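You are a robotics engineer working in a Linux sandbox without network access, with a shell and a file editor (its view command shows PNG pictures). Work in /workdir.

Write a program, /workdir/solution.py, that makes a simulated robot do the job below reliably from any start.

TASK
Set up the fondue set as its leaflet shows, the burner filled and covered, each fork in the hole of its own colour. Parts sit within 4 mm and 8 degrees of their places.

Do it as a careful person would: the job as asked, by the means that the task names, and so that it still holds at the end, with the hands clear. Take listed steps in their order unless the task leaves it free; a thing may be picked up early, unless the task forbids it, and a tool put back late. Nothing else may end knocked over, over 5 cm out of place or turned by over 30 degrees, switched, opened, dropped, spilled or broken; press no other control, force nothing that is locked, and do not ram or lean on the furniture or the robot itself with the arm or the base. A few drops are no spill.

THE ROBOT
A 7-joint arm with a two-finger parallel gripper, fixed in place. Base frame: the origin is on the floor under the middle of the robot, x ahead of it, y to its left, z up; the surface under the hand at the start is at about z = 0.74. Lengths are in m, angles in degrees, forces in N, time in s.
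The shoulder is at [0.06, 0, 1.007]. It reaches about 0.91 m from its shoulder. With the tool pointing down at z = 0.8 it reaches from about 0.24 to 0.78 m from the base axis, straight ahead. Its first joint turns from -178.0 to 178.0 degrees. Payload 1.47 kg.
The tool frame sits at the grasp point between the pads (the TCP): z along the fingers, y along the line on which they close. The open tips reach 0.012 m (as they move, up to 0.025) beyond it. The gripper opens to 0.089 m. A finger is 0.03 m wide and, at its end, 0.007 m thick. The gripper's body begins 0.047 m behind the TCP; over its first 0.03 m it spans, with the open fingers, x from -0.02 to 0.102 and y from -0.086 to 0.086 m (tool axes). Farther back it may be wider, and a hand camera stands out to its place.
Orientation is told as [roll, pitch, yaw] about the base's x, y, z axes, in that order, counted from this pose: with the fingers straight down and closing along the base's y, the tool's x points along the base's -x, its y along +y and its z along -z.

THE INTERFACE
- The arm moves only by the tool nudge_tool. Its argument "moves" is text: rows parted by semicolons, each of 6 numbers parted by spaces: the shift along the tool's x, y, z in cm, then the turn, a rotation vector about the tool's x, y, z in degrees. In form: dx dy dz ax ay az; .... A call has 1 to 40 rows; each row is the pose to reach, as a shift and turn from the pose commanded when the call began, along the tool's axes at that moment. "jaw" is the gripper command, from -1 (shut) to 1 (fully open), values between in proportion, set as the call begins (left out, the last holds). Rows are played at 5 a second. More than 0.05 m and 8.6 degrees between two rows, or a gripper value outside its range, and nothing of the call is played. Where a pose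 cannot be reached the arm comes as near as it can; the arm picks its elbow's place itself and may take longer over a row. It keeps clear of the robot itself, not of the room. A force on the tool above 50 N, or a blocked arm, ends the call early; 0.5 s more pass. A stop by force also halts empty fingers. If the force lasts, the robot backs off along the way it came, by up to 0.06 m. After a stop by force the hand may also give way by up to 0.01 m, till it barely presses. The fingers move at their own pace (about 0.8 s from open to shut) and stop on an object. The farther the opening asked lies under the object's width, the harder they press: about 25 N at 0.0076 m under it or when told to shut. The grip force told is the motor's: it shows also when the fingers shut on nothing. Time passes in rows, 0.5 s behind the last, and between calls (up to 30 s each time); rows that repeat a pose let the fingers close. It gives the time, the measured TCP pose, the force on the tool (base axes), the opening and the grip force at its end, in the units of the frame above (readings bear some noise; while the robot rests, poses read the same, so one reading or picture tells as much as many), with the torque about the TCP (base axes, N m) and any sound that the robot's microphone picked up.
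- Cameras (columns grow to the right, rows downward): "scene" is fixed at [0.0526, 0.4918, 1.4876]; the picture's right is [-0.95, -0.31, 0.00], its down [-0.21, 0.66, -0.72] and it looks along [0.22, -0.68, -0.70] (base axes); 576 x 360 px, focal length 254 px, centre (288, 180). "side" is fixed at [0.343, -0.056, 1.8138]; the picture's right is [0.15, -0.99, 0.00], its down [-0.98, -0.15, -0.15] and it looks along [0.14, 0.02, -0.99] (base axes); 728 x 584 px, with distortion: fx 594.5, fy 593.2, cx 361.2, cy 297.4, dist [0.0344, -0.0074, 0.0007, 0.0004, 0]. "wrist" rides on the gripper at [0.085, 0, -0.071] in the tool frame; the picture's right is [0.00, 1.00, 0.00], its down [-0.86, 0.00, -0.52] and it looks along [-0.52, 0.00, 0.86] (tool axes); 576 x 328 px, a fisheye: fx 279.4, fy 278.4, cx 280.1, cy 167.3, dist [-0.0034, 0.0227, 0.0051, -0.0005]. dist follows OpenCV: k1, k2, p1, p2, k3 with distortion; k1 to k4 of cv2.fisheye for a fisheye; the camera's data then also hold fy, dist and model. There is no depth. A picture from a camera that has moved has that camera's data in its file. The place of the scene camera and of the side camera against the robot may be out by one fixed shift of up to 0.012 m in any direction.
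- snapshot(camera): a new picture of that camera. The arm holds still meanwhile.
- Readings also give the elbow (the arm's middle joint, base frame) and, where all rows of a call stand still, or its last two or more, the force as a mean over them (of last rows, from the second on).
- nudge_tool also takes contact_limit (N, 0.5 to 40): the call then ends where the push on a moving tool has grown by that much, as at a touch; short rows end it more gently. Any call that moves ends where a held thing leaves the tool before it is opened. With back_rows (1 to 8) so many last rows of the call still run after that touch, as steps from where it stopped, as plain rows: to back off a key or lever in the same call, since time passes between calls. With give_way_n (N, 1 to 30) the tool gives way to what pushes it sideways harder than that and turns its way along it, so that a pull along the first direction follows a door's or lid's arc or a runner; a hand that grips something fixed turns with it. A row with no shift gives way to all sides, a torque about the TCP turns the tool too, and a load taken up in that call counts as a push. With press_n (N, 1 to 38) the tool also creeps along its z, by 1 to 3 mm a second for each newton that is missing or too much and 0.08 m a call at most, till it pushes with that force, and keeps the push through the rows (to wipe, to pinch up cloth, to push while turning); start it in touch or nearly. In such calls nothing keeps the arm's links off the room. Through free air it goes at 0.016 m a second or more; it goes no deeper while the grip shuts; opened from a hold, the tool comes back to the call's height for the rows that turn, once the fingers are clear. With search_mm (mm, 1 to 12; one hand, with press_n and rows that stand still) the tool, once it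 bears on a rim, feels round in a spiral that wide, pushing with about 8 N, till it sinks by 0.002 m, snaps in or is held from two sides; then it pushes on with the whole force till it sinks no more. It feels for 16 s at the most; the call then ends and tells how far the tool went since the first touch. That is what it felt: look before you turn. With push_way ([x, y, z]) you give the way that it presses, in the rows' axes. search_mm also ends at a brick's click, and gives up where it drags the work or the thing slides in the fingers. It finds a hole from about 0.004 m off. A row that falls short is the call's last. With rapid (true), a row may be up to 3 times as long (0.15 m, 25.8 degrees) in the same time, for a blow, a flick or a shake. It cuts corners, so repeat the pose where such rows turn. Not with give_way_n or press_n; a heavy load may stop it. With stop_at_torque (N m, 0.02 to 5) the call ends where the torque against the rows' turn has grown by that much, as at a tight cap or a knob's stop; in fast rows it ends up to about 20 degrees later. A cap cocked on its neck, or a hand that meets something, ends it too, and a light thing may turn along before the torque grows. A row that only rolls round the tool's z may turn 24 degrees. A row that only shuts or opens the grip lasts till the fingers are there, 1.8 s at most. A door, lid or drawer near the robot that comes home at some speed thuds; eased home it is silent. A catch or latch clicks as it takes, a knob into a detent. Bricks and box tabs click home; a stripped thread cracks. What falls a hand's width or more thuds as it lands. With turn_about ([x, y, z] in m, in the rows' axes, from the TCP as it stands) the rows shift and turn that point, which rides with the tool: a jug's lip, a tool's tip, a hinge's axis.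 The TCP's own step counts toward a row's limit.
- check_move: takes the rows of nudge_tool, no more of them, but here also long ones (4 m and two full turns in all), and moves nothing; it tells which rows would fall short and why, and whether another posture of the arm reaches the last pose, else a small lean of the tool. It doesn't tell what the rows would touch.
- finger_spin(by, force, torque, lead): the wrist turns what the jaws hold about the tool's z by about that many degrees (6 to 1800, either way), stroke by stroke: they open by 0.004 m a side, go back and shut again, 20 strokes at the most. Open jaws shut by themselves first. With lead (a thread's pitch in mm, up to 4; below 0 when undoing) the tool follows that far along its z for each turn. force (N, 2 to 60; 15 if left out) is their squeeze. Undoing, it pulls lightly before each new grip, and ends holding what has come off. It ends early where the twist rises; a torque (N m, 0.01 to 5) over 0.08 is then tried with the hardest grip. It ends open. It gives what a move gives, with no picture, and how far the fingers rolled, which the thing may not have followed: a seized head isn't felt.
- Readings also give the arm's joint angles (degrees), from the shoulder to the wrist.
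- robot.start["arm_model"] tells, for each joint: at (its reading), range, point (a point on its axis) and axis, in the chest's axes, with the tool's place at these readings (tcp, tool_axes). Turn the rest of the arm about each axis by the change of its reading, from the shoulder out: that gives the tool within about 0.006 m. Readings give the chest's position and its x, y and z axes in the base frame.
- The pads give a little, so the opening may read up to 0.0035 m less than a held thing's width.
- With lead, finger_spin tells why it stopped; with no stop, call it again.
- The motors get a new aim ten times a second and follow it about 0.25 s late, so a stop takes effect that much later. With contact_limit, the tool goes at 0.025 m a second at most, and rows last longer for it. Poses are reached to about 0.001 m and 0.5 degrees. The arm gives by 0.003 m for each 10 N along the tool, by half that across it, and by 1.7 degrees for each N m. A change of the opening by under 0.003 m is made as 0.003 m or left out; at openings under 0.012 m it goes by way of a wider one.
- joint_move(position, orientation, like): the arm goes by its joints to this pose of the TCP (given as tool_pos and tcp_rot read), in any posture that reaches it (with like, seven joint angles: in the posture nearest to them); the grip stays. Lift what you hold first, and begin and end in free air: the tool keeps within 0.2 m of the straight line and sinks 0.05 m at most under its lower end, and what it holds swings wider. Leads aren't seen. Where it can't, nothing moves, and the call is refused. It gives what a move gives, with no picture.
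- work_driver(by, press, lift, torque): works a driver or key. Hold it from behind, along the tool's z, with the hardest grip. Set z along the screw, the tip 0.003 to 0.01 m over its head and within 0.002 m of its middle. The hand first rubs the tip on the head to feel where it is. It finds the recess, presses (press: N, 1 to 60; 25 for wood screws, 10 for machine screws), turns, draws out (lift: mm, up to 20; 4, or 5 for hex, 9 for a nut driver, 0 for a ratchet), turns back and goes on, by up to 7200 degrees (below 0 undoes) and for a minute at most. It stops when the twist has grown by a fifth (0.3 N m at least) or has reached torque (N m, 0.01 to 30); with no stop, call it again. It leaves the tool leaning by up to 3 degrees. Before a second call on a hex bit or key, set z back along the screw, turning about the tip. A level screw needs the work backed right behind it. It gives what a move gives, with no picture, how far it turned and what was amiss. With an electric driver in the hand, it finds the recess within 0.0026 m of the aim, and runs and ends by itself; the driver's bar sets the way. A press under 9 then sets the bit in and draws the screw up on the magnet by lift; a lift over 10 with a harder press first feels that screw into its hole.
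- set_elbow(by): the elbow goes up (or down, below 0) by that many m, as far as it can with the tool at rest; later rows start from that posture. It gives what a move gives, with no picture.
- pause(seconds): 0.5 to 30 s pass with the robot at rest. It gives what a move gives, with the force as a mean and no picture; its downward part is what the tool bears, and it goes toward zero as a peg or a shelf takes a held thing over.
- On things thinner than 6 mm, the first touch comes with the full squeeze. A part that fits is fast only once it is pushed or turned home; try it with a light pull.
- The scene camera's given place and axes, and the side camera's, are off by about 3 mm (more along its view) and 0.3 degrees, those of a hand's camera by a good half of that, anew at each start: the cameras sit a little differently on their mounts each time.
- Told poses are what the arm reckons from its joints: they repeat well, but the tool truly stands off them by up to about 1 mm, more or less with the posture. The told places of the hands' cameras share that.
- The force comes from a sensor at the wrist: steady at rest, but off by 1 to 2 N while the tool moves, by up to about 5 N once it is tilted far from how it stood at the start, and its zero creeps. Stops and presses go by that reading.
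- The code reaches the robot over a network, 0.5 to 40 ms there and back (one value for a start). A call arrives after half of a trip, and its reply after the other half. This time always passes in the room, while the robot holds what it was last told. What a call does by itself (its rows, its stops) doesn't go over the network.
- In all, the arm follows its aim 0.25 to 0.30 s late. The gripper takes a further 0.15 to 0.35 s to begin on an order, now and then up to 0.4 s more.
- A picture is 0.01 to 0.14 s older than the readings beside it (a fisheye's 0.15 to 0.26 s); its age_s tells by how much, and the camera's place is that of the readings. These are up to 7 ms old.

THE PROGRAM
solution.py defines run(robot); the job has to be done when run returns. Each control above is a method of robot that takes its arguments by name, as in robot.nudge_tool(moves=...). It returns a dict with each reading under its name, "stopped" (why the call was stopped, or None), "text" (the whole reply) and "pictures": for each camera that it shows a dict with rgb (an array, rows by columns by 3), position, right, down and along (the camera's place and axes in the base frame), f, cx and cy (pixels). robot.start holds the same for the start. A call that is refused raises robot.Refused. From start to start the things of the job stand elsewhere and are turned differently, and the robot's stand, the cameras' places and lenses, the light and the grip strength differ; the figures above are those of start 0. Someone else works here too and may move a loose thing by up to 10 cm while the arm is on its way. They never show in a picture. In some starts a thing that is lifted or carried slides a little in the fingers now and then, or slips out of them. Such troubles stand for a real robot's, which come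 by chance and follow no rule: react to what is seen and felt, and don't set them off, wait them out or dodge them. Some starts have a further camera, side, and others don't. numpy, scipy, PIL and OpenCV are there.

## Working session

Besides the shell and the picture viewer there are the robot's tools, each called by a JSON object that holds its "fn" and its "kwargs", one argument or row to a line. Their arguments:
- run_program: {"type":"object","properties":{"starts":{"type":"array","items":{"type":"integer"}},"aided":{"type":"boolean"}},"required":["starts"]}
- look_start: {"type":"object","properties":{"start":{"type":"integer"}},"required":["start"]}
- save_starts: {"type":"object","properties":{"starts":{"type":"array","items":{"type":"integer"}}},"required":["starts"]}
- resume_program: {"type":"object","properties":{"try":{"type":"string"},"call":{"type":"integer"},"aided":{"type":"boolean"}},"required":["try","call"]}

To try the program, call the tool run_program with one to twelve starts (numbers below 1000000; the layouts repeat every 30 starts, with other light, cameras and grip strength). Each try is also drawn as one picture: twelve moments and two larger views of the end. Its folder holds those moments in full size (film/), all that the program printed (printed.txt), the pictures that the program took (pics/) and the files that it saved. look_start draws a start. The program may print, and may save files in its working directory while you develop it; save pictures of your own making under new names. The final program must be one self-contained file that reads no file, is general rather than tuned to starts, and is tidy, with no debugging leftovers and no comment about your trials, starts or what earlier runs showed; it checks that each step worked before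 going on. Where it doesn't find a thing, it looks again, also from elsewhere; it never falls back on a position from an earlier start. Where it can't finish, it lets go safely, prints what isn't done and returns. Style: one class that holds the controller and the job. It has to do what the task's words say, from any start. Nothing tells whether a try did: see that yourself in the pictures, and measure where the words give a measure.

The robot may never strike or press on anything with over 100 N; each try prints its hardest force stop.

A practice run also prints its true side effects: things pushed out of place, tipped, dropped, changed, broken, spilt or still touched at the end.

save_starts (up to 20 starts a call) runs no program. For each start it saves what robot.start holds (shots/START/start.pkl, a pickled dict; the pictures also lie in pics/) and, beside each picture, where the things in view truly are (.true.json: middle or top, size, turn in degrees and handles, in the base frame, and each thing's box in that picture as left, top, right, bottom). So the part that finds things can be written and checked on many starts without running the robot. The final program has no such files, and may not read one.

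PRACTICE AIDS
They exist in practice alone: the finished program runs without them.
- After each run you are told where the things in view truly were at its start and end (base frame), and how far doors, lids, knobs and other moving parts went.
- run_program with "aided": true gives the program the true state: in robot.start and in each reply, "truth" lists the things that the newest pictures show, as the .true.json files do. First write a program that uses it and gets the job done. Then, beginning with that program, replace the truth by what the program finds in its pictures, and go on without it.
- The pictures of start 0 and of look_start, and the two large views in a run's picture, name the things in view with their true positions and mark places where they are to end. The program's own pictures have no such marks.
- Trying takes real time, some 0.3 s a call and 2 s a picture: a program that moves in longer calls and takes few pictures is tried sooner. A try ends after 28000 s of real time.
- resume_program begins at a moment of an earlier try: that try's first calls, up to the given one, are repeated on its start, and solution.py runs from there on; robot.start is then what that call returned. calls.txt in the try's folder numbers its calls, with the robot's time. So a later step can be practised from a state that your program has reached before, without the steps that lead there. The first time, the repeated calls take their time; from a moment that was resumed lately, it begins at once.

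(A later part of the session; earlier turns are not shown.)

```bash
            turned = Rotation.from_matrix(goal[:3, :3] @ DOWN).as_euler("xyz", degrees=True)
            self.read(self.robot.joint_move(position=goal[:3, 3].tolist(), orientation=turned.tolist(),
                                            like=posture(self.arm, goal)[0].tolist()))
            spots = grid(np.arange(0.35, 0.85, 0.008), np.arange(y - 0.4, y + 0.4, 0.008), [TABLE_Z + 0.012])
            guesses = frame(spots[:, None], spin(np.arange(-60, 60, 15))).reshape(-1, 4, 4)
            for pose, mark in search(PLATE, guesses, [self.look()], [], 1):
                if mark > FOUND:
                    self.plate.pose = frame([*pose[:2, 3], TABLE_Z + 0.012], spin(wrap(heading(pose), 120)))
                    return
        raise RuntimeError("the base plate was not found")

    def calibrate(self):
        """Finds how the camera really sits on the hand, from the plate as seen from several sides."""
        plate, origin = self.plate.pose, np.zeros(3)

        def as_seen(x, view):
            camera = view.told @ stepped(np.eye(4), x[:, 6:], origin)
            return view.camera @ np.linalg.inv(camera) @ stepped(plate, x[:, :6], plate[:3, 3])

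        views = [view for view in self.views if length(view.camera[:3, 3] - plate[:3, 3]) < 0.42]
        spread = np.array([0.004, 0.004, 0.0005, 0, 0, 0.02] + [0.002] * 3 + [0.004] * 3)
        x = adjust(PLATE, views, [], as_seen, spread, (8, 8, 6, 6, 5, 4, 4, 3, 3, 2.5, 2, 2))
        self.mount, self.plate.pose = stepped(np.eye(4), x[6:], origin), stepped(plate, x[:6], plate[:3, 3])
        for view in self.views:
            view.camera = view.told @ self.mount

    def on_board(self, x, y, z=0.0):
        return carry(self.plate.pose, np.array([[x, y, z]]))[0]

    def survey(self):
        """Looks the whole board over and finds all that stands on it."""
        self.find_plate()
        for x, y, far, yaw, tilt in SURVEY:
            self.look_at(self.on_board(x, y, 0.008), far, yaw, tilt)
        self.calibrate()
        self.floors = [Record(shape=BOARD, pose=self.plate.pose), Record(shape=TABLE, pose=raised(self.plate.pose, -0.012))]
        spots = grid(np.arange(0.17, 0.36, 0.006), np.arange(-0.3, 0.3, 0.006), [-0.007])
        guesses = self.plate.pose @ frame(spots[:, None], spin(np.arange(-10, 11, 2)) @ spin(30, [0, 1, 0]))
        self.furniture = [Record(shape=LEAFLET, pose=pose)
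                          for pose, mark in search(LEAFLET, guesses.reshape(-1, 4, 4), self.views, [], 2)[:1]]
        for shape, word in ((RACK, " fork"), (HOLDER, "leg ")):
            group = [part for part in self.parts.values() if word in part.name]
            for part in group:
                self.locate(part)
            centre = np.mean([part.pose[:3, 3] for part in group], 0)
            self.furniture.append(Record(shape=shape, pose=frame(centre, self.plate.pose[:3, :3])))
        for name in ("pot", "fork ring", "pot ring", "fuel gel", "collar", "snuffer", "burner cup"):
            self.find(self.parts[name])

    def guesses(self, part, span):
        """Poses in which a part could rest: around its last place or, without a span, anywhere near the board."""
        shape, step = part.shape, np.clip(part.shape.radius / 9, 0.003, 0.007)
        slender = shape.height > 0.09
        if slender and part.pose is None:
            rests, step = frame([[0, 0, 0.0035]]), 0.003
        elif slender:
            rests = frame([0, 0, 0.008], spin(np.arange(0, 360, 12)) @ spin(90, [0, 1, 0])) @ frame(-UP * shape.height / 2)
        else:
            rests = frame(rotation=spin(np.arange(0, shape.period or 1, 15)))
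        centre, spans = (middle(shape, part.pose), (span, span)) if span else (self.on_board(0.03, 0), (0.32, 0.5))
        spots = grid(*(np.arange(c - s, c + s, step) for c, s in zip(centre, spans)), [self.plate.pose[2, 3]])
        spots[:, 2] += 0.009 * (distance(self.plate, spots) <= 0.001) - 0.012 * (distance(self.floors[0], spots) > 0.018)
        return (frame(spots[:, None]) @ rests).reshape(-1, 4, 4)

    def find(self, part, span=None):
        """Searches for a part in the pictures taken since it last moved."""
        views, others = self.views[part.since:][-10:], self.things(part)
        found = search(part.shape, self.guesses(part, span), views, others, 4 if part.shape.radius < 0.04 else 2)
        if span:
            found.append(settle(part.shape, part.pose, views, others, STEADY, FREE))
        pose, mark = max(found, key=lambda item: item[1], default=(None, 0))
        part.sure = mark > FOUND
        if part.sure:
            part.pose = pose
        return part.sure

    def locate(self, part):
        """Makes sure of a part's place, looking again from other sides until it is found."""
        if part.sure:
            return
        if part.pose is not None:
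            for yaw, far in ((180, 0.28), (90, 0.28), (270, 0.34)):
                self.look_at(middle(part.shape, part.pose), far, yaw)
                if self.find(part, 0.14):
                    return
        elif self.find(part):
            return
        for x, y, yaw in [(0.13, -0.27, 90), (-0.08, -0.25, 150), (-0.08, -0.05, 230), (0.16, -0.04, 250),
                          (0.16, 0.25, 180), (-0.06, 0.25, 180), (0.05, -0.2, 60)]:
            self.look_at(self.on_board(x, y, 0.01), 0.27, yaw)
            if self.find(part):
                return
        raise RuntimeError(f"the {part.name} was not found")

    def best_views(self, part, count):
        return sorted(self.views[part.since:], key=lambda v: -nearness(v, middle(part.shape, part.pose)))[:count]

    def look_around(self, aim):
        """Takes a picture, refines the part aimed at, and finds anew the loose parts that are not where they were."""
        view = self.look()
        for part in sorted(self.parts.values(), key=lambda part: part is not aim):
            if part.placed or not part.sure:
                continue
            others = self.things(part)
            mark, weight = quality(part.shape, part.pose, [view], others)
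            if weight > 0.5 and (mark < 0.3 or part is aim):
                pose = fit(part.shape, part.pose, [view], others, LEVEL)
                if quality(part.shape, pose, [view], others)[0] < 0.25:
                    part.since = len(self.views) - 1
                    self.find(part, 0.12)
                elif part is aim and lean(pose) < 2:
                    part.pose = fit(part.shape, pose, self.best_views(part, 2), others, LEVEL)
                elif part is aim:
                    part.pose = fit(part.shape, pose, self.best_views(part, 4), others, FREE)

    # ------------------------------------------------------------ planning a grip

    def seat(self, part):
        """The poses in which a part is set up, by where its support really is."""
        under = self.parts.get(part.on, self.plate)
        position = under.pose[:3, 3] + spin(heading(under.pose)) @ part.seat * [1, 1, 0]
        position[2] = self.plate.pose[2, 3] + part.seat[2]
        return frame(position, spin(heading(self.plate.pose) + np.arange(0, 360, part.period)))

    def judge(self, part, tools, opening, rise, own=()):
        """A cost for working at each of these tool poses with the fingers at an opening; infinite where it can't be done."""
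        things, costs = self.things(part), np.full(len(tools), np.inf)
        joints, fine = posture(self.arm, tools, things)
        fine &= clearance(tools, hand_points(part.width), [*self.floors, self.plate], 0.002) > 0.001
        for height in (0, rise):
            fine[fine] &= posture(self.arm, raised(tools[fine], height))[1] if fine.any() and height else True
        if own:
            fine[fine] &= clearance(tools[fine], hand_points(opening), own, 0.002) > 0.0008
        things = [thing for thing in things if thing is not self.plate]
        gaps = np.minimum(*(clearance(tools[fine], hand_points(w), things, 0.012) for w in (opening, part.width)))
        costs[fine] = np.where(gaps > 0.001, (0.012 - gaps) ** 2 * 1e5, np.inf)
        return costs + 0.04 * lean(tools[:, :3, :3] @ DOWN) + (joints[:, 6] / 130) ** 4 + 0.004 * abs(joints[:, 6]), joints

    def choose_grip(self, part):
        """The best grip (tool pose in the part's frame, opening) that serves both to take a part and to set it up."""
        if not part.shape.period and part.period < 180 or lean(part.pose) > 45:
            level = np.degrees(np.arctan2(part.pose[2, 1], part.pose[2, 0])) if lean(part.pose) > 2 else -heading(part.pose)
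            part.pose = part.pose @ frame(rotation=spin(level))
        tools = part.pose @ part.grips
        usable = np.flatnonzero(lean(tools[:, :3, :3] @ DOWN) < 58)
        blind = hidden(middle(part.shape, part.pose, 1.8), raised(tools[usable], 0.04), self.things(part))
        rise = 0.085 if part.depth > 0.05 else 0.045
        options = []
        for extra, opening in enumerate(part.openings):
            costs, joints = self.judge(part, tools[usable], opening, rise, [part])
            costs += part.grip_costs[usable] + 3 * extra + 4 * blind + 0.003 * abs(joints[:, 6] - self.joints[6])
            options += [(cost, i, opening, roll) for cost, i, roll in zip(costs, usable, joints[:, 6]) if cost < np.inf]
        options.sort()
        seats, best = raised(self.seat(part), part.slack), (np.inf, None, None)
        for first in range(0, len(options), 24):
            costs, indices, openings, rolls = np.transpose(options[first:first + 24])
            if costs[0] + 2 > best[0]:
                break
            ends = seats @ part.grips[np.int32(indices), None]
            extra, joints = self.judge(part, ends.reshape(-1, 4, 4), part.openings[-1], part.depth + 0.02)
            extra = extra.reshape(len(costs), -1) + 0.005 * abs(joints[:, 6].reshape(len(costs), -1) - rolls[:, None])
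            totals = costs + extra.min(1)
            if totals.min() < best[0]:
                best = totals.min(), part.grips[int(indices[totals.argmin()])], openings[totals.argmin()]
        if best[1] is None:
            raise RuntimeError("there is no room to grip it")
        return best[1:]

    def choose_seat(self, part):
        """Of the poses in which the held part is set up, the handiest."""
        seats = self.seat(part)
        costs, joints = self.judge(part, raised(seats, part.slack) @ np.linalg.inv(self.in_hand), part.openings[-1],
                                   part.depth + 0.02)
        if costs.min() == np.inf:
            raise RuntimeError("it sits too badly in the fingers")
        return (costs + 0.02 * abs(joints[:, 6] - self.joints[6])).argmin()

    # ------------------------------------------------------------ the steps

    def approach(self, part):
        """Brings the open hand just over a part, following it if it is moved; gives the grip and the way in."""
        for _ in range(5):
            self.locate(part)
            grip, opening = self.choose_grip(part)
            planned, tool = middle(part.shape, part.pose), part.pose @ grip
            way = UP - tool[:3, 1] * tool[2, 1]
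            top = ((carry(part.pose, part.shape.skin) - tool[:3, 3]) @ way).max()
            way *= top + 0.037
            if abs(self.width - opening) > 0.002:
                self.set_jaw(opening)
            high = raised(frame(way) @ tool, np.array([0.06, 0.03]))
            for stop in [*high[posture(self.arm, high)[1]][:1], None]:
                if stop is None:
                    self.steady(frame(way) @ part.pose @ grip)
                else:
                    self.travel(stop)
                    self.lift_elbow(10)
                self.look_around(part)
                room = clearance(part.pose @ grip, hand_points(opening), self.things(part, self.plate))
                if not part.sure or length(middle(part.shape, part.pose) - planned) > 0.006 or room < 0:
                    break
            else:
                return grip, way
        raise RuntimeError("it does not stay where it was seen")

    def pick(self, part):
        grip, way = self.approach(part)
        tool = part.pose @ grip
        self.move(frame(way) @ tool)
        if self.feel(tool) > 0.0025:
            raise RuntimeError("the fingers met something")
        opening = self.width
        self.set_jaw(0)
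        if abs(self.width - part.width) > 0.003:
            self.set_jaw(opening)
            raise RuntimeError("the grip missed")
        part.origin, self.held, self.in_hand = part.pose, part, np.linalg.inv(grip)
        self.move(raised(self.tool, 0.016), step=0.006)

    def gauge(self, part):
        """Measures how the held part sits in the fingers and where its support stands."""
        view, under = self.look(), self.parts.get(part.on, self.plate)
        pose, mark = settle(part.shape, part.pose, [view], [], GRIPPED, SLID, self.tool[:3, :3])
        if mark > 0.2:
            part.pose, self.in_hand = pose, np.linalg.inv(self.tool) @ pose
        if quality(under.shape, under.pose, [view], self.things(under))[1] > 0.8:
            under.pose = fit(under.shape, under.pose, [view], self.things(under), STEADY)

    def place(self, part):
        """Carries the held part over its seat and feels it in."""
        hover, choice = part.depth + 0.017, self.choose_seat(part)
        self.travel(raised(self.seat(part)[choice], hover) @ np.linalg.inv(self.in_hand))
        self.lift_elbow(25)
        for offset in [0, 0, *polar(0.0016, [0, 180, 90, 270]), *polar(0.003, [45, 225, 135, 315])]:
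            if not np.any(offset):
                self.gauge(part)
                choice = self.choose_seat(part)
            goal = frame(offset + np.zeros(3)) @ self.seat(part)[choice] @ np.linalg.inv(self.in_hand)
            self.move(raised(goal, hover), step=0.01)
            self.move(raised(goal, part.depth + 0.006), step=0.004)
            if self.feel(raised(goal, -0.003)) < part.slack + 0.003:
                return
            self.move(raised(goal, hover), step=0.01)
        raise RuntimeError("it does not go in")

    def let_go(self):
        """Opens the fingers and draws them up clear of the part."""
        part, self.held = self.held, None
        self.set_jaw(part.openings[-1])
        top = carry(part.pose, part.shape.skin)[:, 2].max()
        self.move(raised(self.tool, top + 0.04 - self.tool[2, 3]), step=0.008)
        part.since, part.sure = len(self.views), False

    def check(self, part):
        """Looks whether a part sits in its seat, from a second side if the first leaves doubt."""
        seats = self.seat(part)
        seat = seats[abs(wrap(heading(seats) - heading(part.pose))).argmin()]
        high = raised(self.tool, np.array([0.05, 0.025]))
        for stop in high[posture(self.arm, high)[1]][:1]:
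            self.move(stop)
        views, others = [self.look()], self.things(part)
        for _ in range(2):
            pose, mark = settle(part.shape, seat, views, others, LEVEL, FREE)
            off = length(middle(part.shape, pose) - middle(part.shape, seat))
            if mark > 0.3 and off < 0.003 and lean(pose) < 5 and abs(wrap(heading(pose) - heading(seat))) < 5:
                part.pose, part.placed = pose, True
                return
            if len(views) == 1:
                views.append(self.look_at(middle(part.shape, seat), 0.22, 180 + 70 * np.sign(self.joints[6])))
        raise RuntimeError("it does not sit in its place")

    def recover(self, part):
        """After a step went wrong: puts back what is held, and draws the hand up."""
        if self.held:
            try:
                home = part.origin @ np.linalg.inv(self.in_hand)
                self.travel(raised(home, part.depth + 0.017))
                self.feel(raised(home, -0.003))
                self.let_go()
            except RuntimeError as trouble:
                print(f"{part.name}: while putting it back, {trouble}")
        self.held = None
        self.play(between(self.tool, raised(self.tool, 0.05), step=0.01)[1:])
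        self.set_jaw(max(self.width, part.openings[0]))
        part.since, part.sure = len(self.views), False

    def set_up(self, part):
        for _ in range(5):
            try:
                self.pick(part)
                self.place(part)
                self.let_go()
                self.check(part)
                return
            except RuntimeError as trouble:
                print(f"{part.name}: {trouble}")
                self.recover(part)
        raise RuntimeError(f"the {part.name} could not be set up")

    def run(self):
        try:
            self.survey()
            for part in self.parts.values():
                self.set_up(part)
            print("The fondue set is set up.")
        except (RuntimeError, self.robot.Refused) as trouble:
            print(f"Stopped: {trouble}. Not done: {', '.join(p.name for p in self.parts.values() if not p.placed)}.")


def run(robot):
    FondueJob(robot).run()
E
cat > t_plan.py <<'E'
from lib import *
MAP={'burner cup':'burner cup','fuel gel':'fuel gel insert','collar':'brass burner collar','snuffer':'snuffer','pot ring':'iron pot ring','pot':'fondue pot','fork ring':'fork ring'}
def world(s,rng=None):
    st=pickle.load(open(f'shots/{s}/start.pkl','rb')); j=FondueJob(Record(start=st)); T=truth(s); y0=T['red fondue fork']['centre'][1]+0.18
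    j.plate.pose=frame([.55,y0,.752]); j.floors=[Record(shape=BOARD,pose=j.plate.pose),Record(shape=TABLE,pose=raised(j.plate.pose,-.012))]
    j.furniture=[Record(shape=LEAFLET,pose=frame([.795,y0,.745],spin(30,[0,1,0]))),Record(shape=RACK,pose=frame([.705,y0-.18,.756])),Record(shape=HOLDER,pose=frame([.48,y0+.215,.755]))]
    for n,p in j.parts.items():
        p.sure=True
        if n.startswith('leg'): p.pose=frame([.48,y0+.115+.05*int(n[-1]),.755]); continue
        t=T[MAP.get(n) or n.replace(' fork',' fondue fork')]; c=np.array(t['centre'])
        if n=='pot ring': c[0]-=0.01
        R=spin(t['yaw']+90.)
        if t['tilt']>2:
            d=inside(j.plate.pose,c); out=np.array([max(0,d[0]-0.2)-max(0,-0.1-d[0]),max(0,d[1]-0.345),0]); out/=length(out)
            R=spin(float(t['tilt']),np.cross(UP,out))@R
            p.pose=frame(c-R[:,2]*p.shape.height/2,R)
        else: p.pose=frame([c[0],c[1],t['foot_top_z'][0]],R)
    return j
def teleport(j,tool,width):
    j.tool=tool; j.width=width; j.joints=posture(j.arm,tool)[0]
    if j.held: j.held.pose=tool@j.in_hand
if __name__=='__main__':
  for s in map(int,sys.argv[1:]):
    j=world(s); teleport(j,j.viewpoint(j.on_board(.13,-.26,.008),.34,100,15),.089); out=[]; t0=time.time()
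    for n,p in j.parts.items():
        try:
            g,o=j.choose_grip(p); tool=p.pose@g
            gap=clearance(tool,hand_points(o),j.things(p,j.plate)); txt='%s %d/%d/%d'%(n[:4],lean(g@frame(rotation=DOWN)),o*1000,gap*1000)
            j.width=o; high=raised(tool,np.array([0.11,0.08,0.05])); j.route(high[posture(j.arm,high)[1]][0])
            j.held=p; j.in_hand=np.linalg.inv(g); teleport(j,raised(tool,0.016),p.width)
            c=j.choose_seat(p); goal=raised(j.seat(p)[c],p.depth+0.017)@g; r=j.route(goal)
            txt+=' h%d'%(1000*((r@j.in_hand)[:,2,3].max()-.752))
            teleport(j,raised(goal,0.05),p.openings[-1]); j.held=None; p.pose=j.seat(p)[c]; p.placed=True
            out.append(txt)
        except RuntimeError as e:
            out.append('**%s %s**'%(n,e)); j.held=None; p.pose=j.seat(p)[0]
    print(s,'%.0fs'%(time.time()-t0),' | '.join(out),flush=True)
E
export OMP_NUM_THREADS=1 OPENBLAS_NUM_THREADS=1; (python t_plan.py 2 18 > /tmp/o1.txt &  python t_plan.py 21 25 > /tmp/o2.txt; wait); cat /tmp/o1.txt /tmp/o2.txt
```

```text
2 9s burn 0/69/14 h45 | fuel 0/61/30 h66 | coll 9/77/19 h90 | snuf 0/35/28 h109 | leg  0/36/13 h38 | leg  0/36/13 h68 | leg  0/36/30 h53 | pot  0/36/15 h173 | pot 9/24/30 h189 | fork 0/43/30 h294 | blue 0/28/11 h276 | whit 0/28/11 h262 | gree 0/28/27 h231 | purp 0/28/16 h246 | yell 0/28/30 h216 | red  0/28/30 h231
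18 9s burn 9/69/10 h90 | fuel 0/61/29 h96 | coll 0/77/30 h76 | snuf 0/35/12 h180 | leg  0/36/13 h38 | leg  0/36/13 h68 | leg  0/36/30 h53 | pot  0/36/17 h173 | pot 29/24/30 h189 | fork 9/43/30 h234 | blue 0/28/11 h276 | whit 0/28/11 h262 | gree 0/28/27 h231 | purp 0/28/16 h246 | yell 0/28/30 h216 | red  0/28/30 h231
21 9s burn 0/69/11 h90 | fuel 9/61/13 h336 | coll 0/77/18 h76 | snuf 9/35/30 h79 | leg  0/36/13 h38 | leg  0/36/13 h68 | leg  0/36/30 h53 | pot  0/36/30 h173 | pot 20/24/30 h189 | fork 0/43/25 h234 | blue 9/28/11 h247 | whit 0/28/11 h262 | gree 0/28/27 h231 | purp 0/28/16 h246 | yell 0/28/22 h216 | red  0/28/30 h216
25 8s burn 0/69/30 h45 | fuel 0/61/12 h66 | coll 42/67/9 h166 | snuf 0/35/11 h90 | leg  0/36/13 h38 | leg  0/36/13 h68 | leg  0/36/30 h53 | pot  0/36/30 h173 | pot 0/24/30 h159 | fork 0/43/25 h234 | blue 20/28/9 h246 | whit 0/28/9 h262 | gree 0/28/24 h231 | purp 9/28/15 h247 | yell 9/28/18 h216 | red  9/28/30 h232
```

```bash
cd /workdir; wc -l src/*.py; cat src/0_head.py src/a_geom.py src/b_shapes.py
```

```text
    6 src/0_head.py
   76 src/a_geom.py
  168 src/b_shapes.py
  271 src/c_vision.py
  138 src/d_plan.py
  461 src/e_job.py
 1120 total
"""Sets up the fondue set as its leaflet shows, by sight with the wrist camera."""
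from types import SimpleNamespace as Record

import cv2
import numpy as np
from scipy.spatial.transform import Rotation

# ---------------------------------------------------------------- geometry

UP = np.array([0.0, 0.0, 1.0])
DOWN = np.diag([-1.0, 1.0, -1.0])


def turn(vector):
    """Rotation matrix of a rotation vector in radians, or of a stack of them."""
    return Rotation.from_rotvec(vector).as_matrix()


def turn_vector(rotation):
    return Rotation.from_matrix(rotation).as_rotvec()


def spin(degrees, axis=UP):
    return turn(np.radians(degrees)[..., None] * np.array(axis))


def frame(position=(0, 0, 0), rotation=np.eye(3)):
    """A 4 x 4 pose, or a stack of them."""
    pose = np.zeros(np.broadcast_shapes(np.shape(position)[:-1], np.shape(rotation)[:-2]) + (4, 4))
    pose[..., :3, :3], pose[..., :3, 3], pose[..., 3, 3] = rotation, position, 1
    return pose


def raised(pose, height):
    return frame(np.multiply.outer(height, UP)) @ pose


def stepped(pose, step, pivot):
    """A pose shifted by step[:3] and turned by step[3:] about a pivot, all in its parent frame."""
    return frame(pivot + step[..., :3], turn(step[..., 3:])) @ frame(-pivot) @ pose


def carry(pose, points):
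    """Points of a pose's frame, told in its parent frame."""
    return points @ np.swapaxes(pose[..., :3, :3], -1, -2) + pose[..., None, :3, 3]


def middle(shape, pose, scale=1.0):
    """Where a thing's middle is; with another scale, a point lower or higher on its axis."""
    return pose[..., :3, 3] + pose[..., :3, 2] * float(scale * shape.height / 2)


def inside(pose, points):
    """Points of the parent frame, told in the pose's frame."""
    return (points - pose[:3, 3]) @ pose[:3, :3]


def heading(pose):
    """The turn of a pose about the vertical, in degrees, apart from its lean."""
    return np.degrees(np.arctan2(pose[..., 1, 0] - pose[..., 0, 1], pose[..., 0, 0] + pose[..., 1, 1]))


def lean(pose):
    """Angle in degrees between a pose's z axis and the vertical."""
    return np.degrees(np.arccos(np.clip(pose[..., 2, 2], -1, 1)))


def wrap(degrees, period=360):
    return (degrees + period / 2) % period - period / 2


def polar(radius, degrees, z=0.0):
    a = np.radians(degrees)
    return np.stack(np.broadcast_arrays(radius * np.cos(a), radius * np.sin(a), z), -1)


def grid(*axes):
    return np.stack(np.meshgrid(*axes, indexing="ij"), -1).reshape(-1, len(axes))


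def length(vectors):
    return np.sqrt((vectors * vectors).sum(-1))


# ---------------------------------------------------------------- the things

# Ranges of log(red / green), log(blue / green) and log(brightness against the board's wood).
TINTS = {
    "iron": ((0.03, 0.22), (-0.28, -0.02), (-3.0, -0.55)),
    "black": ((-0.04, 0.14), (-0.15, 0.04), (-3.0, -0.8)),
    "steel": ((-0.05, 0.08), (-0.10, 0.05), (-0.9, 1.0)),
    "white": ((-0.03, 0.08), (-0.12, 0.01), (-0.15, 1.0)),
    "cream": ((0.03, 0.11), (-0.25, -0.11), (-0.8, 0.6)),
    "brass": ((0.05, 0.40), (-1.50, -0.62), (-1.2, 1.0)),
    "brown": ((0.36, 0.68), (-0.70, -0.35), (-1.6, -0.35)),
    "gel": ((-0.90, -0.20), (0.15, 0.42), (-0.6, 0.7)),
    "red": ((0.60, 2.00), (-0.60, 0.05), (-1.6, 0.7)),
    "yellow": ((0.05, 0.32), (-2.20, -0.70), (-1.0, 0.7)),
    "green": ((-1.50, -0.30), (-1.10, -0.25), (-1.6, 0.7)),
    "blue": ((-0.70, -0.08), (0.28, 1.00), (-1.6, 0.7)),
    "purple": ((0.18, 0.90), (0.28, 1.10), (-1.6, 0.7)),
}
COLOURS = ["red", "yellow", "green", "blue", "white", "purple"]

# Sizes of the things are in mm, from the middle of a thing's foot.
AXIS = np.zeros((1, 3))
SOCKETS = polar(70.1, np.arange(3) * 120)
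HOLES = polar(39.2, np.arange(6) * 60 - 90)


def at(centres, *rows):
    return [(x, y, *row) for x, y, _ in centres for row in rows]


def hoop(radius, z, count=12):
    return polar(radius, (np.arange(count) + 0.5) * 360 / count, z)


def rod(low, high, count=4):
    return np.outer(np.linspace(low, high, count), UP)


def circles(centres, *rows):
    """Edge points and their directions, for rows of (radius, z)."""
    edges = []
    for x, y, radius, z in at(centres, *rows):
        angles = np.linspace(0, 360, int(np.clip(3 * radius, 20, 100)), endpoint=False)
        edges += list(np.hstack([polar(radius, angles, z) + [x, y, 0], polar(1, angles + 90)]))
    return edges


def lines(*corners, count=10):
    """Edge points and their directions along a chain of corners."""
    corners = np.array(corners, float)
    return [np.r_[a + t * (b - a), (b - a) / length(b - a)]
            for a, b in zip(corners, corners[1:]) for t in np.linspace(0.12, 0.88, count)]


def make_shape(tubes=(), boxes=(), rims=(), edges=(), walls=(), paint=(), period=0):
    """The model of a thing, in m.

    Its solid is made of tubes (x, y, inner, outer, low, high) and boxes (two corners). Its outline is
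    made of rims (edges seen from anywhere above), further edges and round walls (x, y, radius, low,
    high). Paint lists (tint, points that show it, points beside the thing that don't). Period is the
    turn after which it looks the same, 0 for a round thing.
    """
    outline = np.reshape([*rims, *edges], (-1, 6)) / [1000, 1000, 1000, 1, 1, 1]
    spots = [(point, TINTS[tint], own) for tint, *sets in paint
             for points, own in zip(sets, (1, 0)) for point in points]
    shape = Record(tubes=np.reshape(tubes, (-1, 6)) / 1000, boxes=np.reshape(boxes, (-1, 2, 3)) / 1000,
                   walls=np.reshape(walls, (-1, 5)) / 1000, edges=outline, period=period,
                   rims=outline[:len(rims):len(rims) // 30 + 1],
                   spots=np.reshape([s[0] for s in spots], (-1, 3)) / 1000,
                   tints=np.float32([s[1] for s in spots]), own=np.float32([s[2] for s in spots]))
    shape.skin = skin(shape)
    shape.height = shape.skin[:, 2].max()
    shape.radius = length(shape.skin - UP * shape.height / 2).max()
    return shape


def skin(shape):
    """Points spread over a shape's outer faces."""
    points = [grid(*box.T) for box in shape.boxes]
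    for x, y, _, outer, low, high in shape.tubes:
        count = int(np.clip(outer * 700, 8, 36))
        points += [hoop(outer, z, count) + [x, y, 0] for z in np.linspace(low, high, int((high - low) / 0.02) + 2)]
    return np.vstack(points)


def distance(thing, points, filled=False):
    """How far points lie outside a thing's solid; filled counts its hollows as solid."""
    local = inside(thing.pose.astype(points.dtype), points)
    nearest = np.full(points.shape[:-1], np.inf, points.dtype)
    for x, y, inner, outer, low, high in thing.shape.tubes.tolist():
        r, z = np.sqrt((local[..., 0] - x) ** 2 + (local[..., 1] - y) ** 2), local[..., 2]
        across = np.maximum(r - outer, inner - r) if inner and not filled else r - outer
        along = np.maximum(z - high, low - z)
        nearest = np.minimum(nearest, np.where((across > 0) & (along > 0), np.sqrt(across ** 2 + along ** 2),
                                               np.maximum(across, along)))
    for low, high in thing.shape.boxes.astype(points.dtype):
        out = np.maximum(low - local, local - high)
        nearest = np.minimum(nearest, length(np.maximum(out, 0)) + np.minimum(out.max(-1), 0))
    return nearest


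def fork_shape(colour):
    return make_shape(
        tubes=at(AXIS, (0, 3, 0, 65), (0, 7.15, 65, 131)),
        rims=circles(AXIS, (6.2, 130.5)), edges=circles(AXIS, (7.15, 109), (7.15, 66)),
        walls=at(AXIS, (7.15, 67, 129), (1.8, 22, 60)),
        paint=[(colour, np.vstack([rod(116, 128), hoop(4, 129, 4)]), hoop(15, 126, 4)), ("brown", rod(76, 100))])


PLATE = make_shape(
    tubes=at(AXIS, (0, 91, 0, 9.3), (26.2, 29.5, 9.3, 13.5)) + at(SOCKETS, (5.5, 11, 9.3, 21)),
    rims=circles(AXIS, (91, 9.3)) + circles(SOCKETS, (5.5, 21), (11, 21)),
    edges=circles(AXIS, (91, 0)) + circles(SOCKETS, (11, 9.3)),
    paint=[("iron", np.vstack([hoop(45, 9, 6), hoop(83, 9)]), hoop(100, 0))], period=120)
CUP = make_shape(
    tubes=at(AXIS, (22.5, 25, 0, 24.4), (0, 23, 0, 3.7)),
    rims=circles(AXIS, (24.4, 24.4), (22.5, 24.4)), edges=circles(AXIS, (22.5, 3.7), (25, 0)),
    walls=at(AXIS, (25, 1, 23.5)),
    paint=[("steel", np.vstack([hoop(9, 12, 6), hoop(17, 15, 6)]), hoop(36, 12, 6))])
GEL = make_shape(
    tubes=at(AXIS, (0, 20.5, 0, 30.3)),
    rims=circles(AXIS, (19.3, 30.5)), edges=circles(AXIS, (20.5, 25), (20.5, 4.9)), walls=at(AXIS, (20.5, 2, 29)),
    paint=[("gel", np.vstack([hoop(7, 30, 4), hoop(15, 30, 8)]), hoop(28, 30, 6))])
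COLLAR = make_shape(
    tubes=at(AXIS, (26, 28.5, 0, 25.3), (16.4, 28.5, 21, 25.3)),
    rims=circles(AXIS, (27.3, 25.5), (16.9, 25.5)), edges=circles(AXIS, (28.5, 0), (16.2, 22)),
    walls=at(AXIS, (28.5, 1, 24)),
    paint=[("brass", np.vstack([hoop(20, 24, 8), hoop(25, 22, 8)]), hoop(40, 12, 6))])
SNUFFER = make_shape(
    tubes=at(AXIS, (0, 15, 0, 4), (0, 22.1, 4, 7.5), (0, 7.6, 7.5, 24.4)),
    rims=circles(AXIS, (22.1, 7.5), (6.6, 24)), edges=circles(AXIS, (7.4, 8)), walls=at(AXIS, (7.6, 9, 22)),
    paint=[("black", np.vstack([rod(12, 22), hoop(4, 18, 4)])), ("steel", hoop(17.5, 7.5, 10))])
LEG = make_shape(
    tubes=at(AXIS, (0, 5, 0, 100.4), (0, 8.45, 11, 89.4)),
    rims=circles(AXIS, (8.45, 89.4), (5, 98.1)), edges=circles(AXIS, (8.45, 11), (5, 2.3)),
    walls=at(AXIS, (8.45, 11, 89.4), (5, 90, 98), (5, 2, 10)),
    paint=[("iron", np.vstack([rod(20, 96, 8), hoop(5, 84, 4)]), hoop(18, 88, 4))])
RING = make_shape(
    tubes=at(AXIS, (46.2, 61.5, 0, 11.6)) + at(SOCKETS, (6.7, 11.25, 0, 11.9)),
    rims=circles(AXIS, (47, 11.6), (61.3, 11.6)) + circles(SOCKETS, (6.7, 11.9), (11.25, 11.9)),
    edges=circles(AXIS, (47, 0), (61.3, 0)) + circles(SOCKETS, (11.25, 0)),
    paint=[("iron", np.vstack([hoop(54, 8), *(hoop(9, 9, 3) + socket for socket in SOCKETS)]),
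            np.vstack([hoop(34, 6, 6), hoop(74, 6, 6)]))], period=120)
POT = make_shape(
    tubes=at(AXIS, (0, 45, 0, 7.5), (0, 57, 7.5, 10.5), (53.3, 57.5, 7.5, 67.5)),
    boxes=[((-15, 56, 50), (15, 75, 55)), ((-15, -75, 50), (15, -56, 55))],
    rims=circles(AXIS, (56.3, 67.5)) + [edge for s in (1, -1) for edge in lines(
        (-14.8, 58 * s, 55), (-14.8, 75 * s, 55), (14.8, 75 * s, 55), (14.8, 58 * s, 55))],
    edges=circles(AXIS, (56.6, 7.9), (53.5, 10.3)), walls=at(AXIS, (57.5, 10, 64)),
    paint=[("cream", np.vstack([hoop(25, 66, 4), hoop(48, 66)]), hoop(66, 66, 6)),
           ("red", grid([-9, 9], [-68, 68], [54]))], period=180)
FORK_RING = make_shape(
    tubes=at(AXIS, (48, 52, 0, 7), (15.8, 60, 7, 9.3), (15.8, 18.8, 9.3, 27)) + at(HOLES, (5.2, 8.8, 9.3, 20.6)),
    rims=circles(AXIS, (60.1, 9.3), (15.8, 27), (19.2, 27)) + circles(HOLES, (8.8, 20.6)),
    edges=circles(AXIS, (15.8, 7.4)) + circles(HOLES, (5.2, 20.6)),
    paint=[(colour, hoop(7, 19.5, 3) + hole) for colour, hole in zip(COLOURS, HOLES)] + [("steel", hoop(54, 9, 6))],
    period=360)
LEAFLET = make_shape(
    boxes=[((0, -210, 0), (40, 210, 300))],
    rims=lines((0, 210, 200), (0, 210, 0), (0, -210, 0), (0, -210, 200), count=20),
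    paint=[("white", grid([0], np.linspace(-203, 203, 8), [7]), grid([0], np.linspace(-150, 150, 4), [-14])),
           ("white", grid([0], [-203, 203], [50, 100, 150]), grid([0], [-222, 222], [30, 80]))], period=360)
BOARD = make_shape(boxes=[((-105, -360, -12), (215, 360, 0))])
RACK = make_shape(boxes=[((-45, -70, -4), (45, 70, 64))])
HOLDER = make_shape(boxes=[((-17, -72, -3), (17, 72, 12))])
TABLE = make_shape(boxes=[((-2000, -2000, -300), (2000, 2000, 0))])
```

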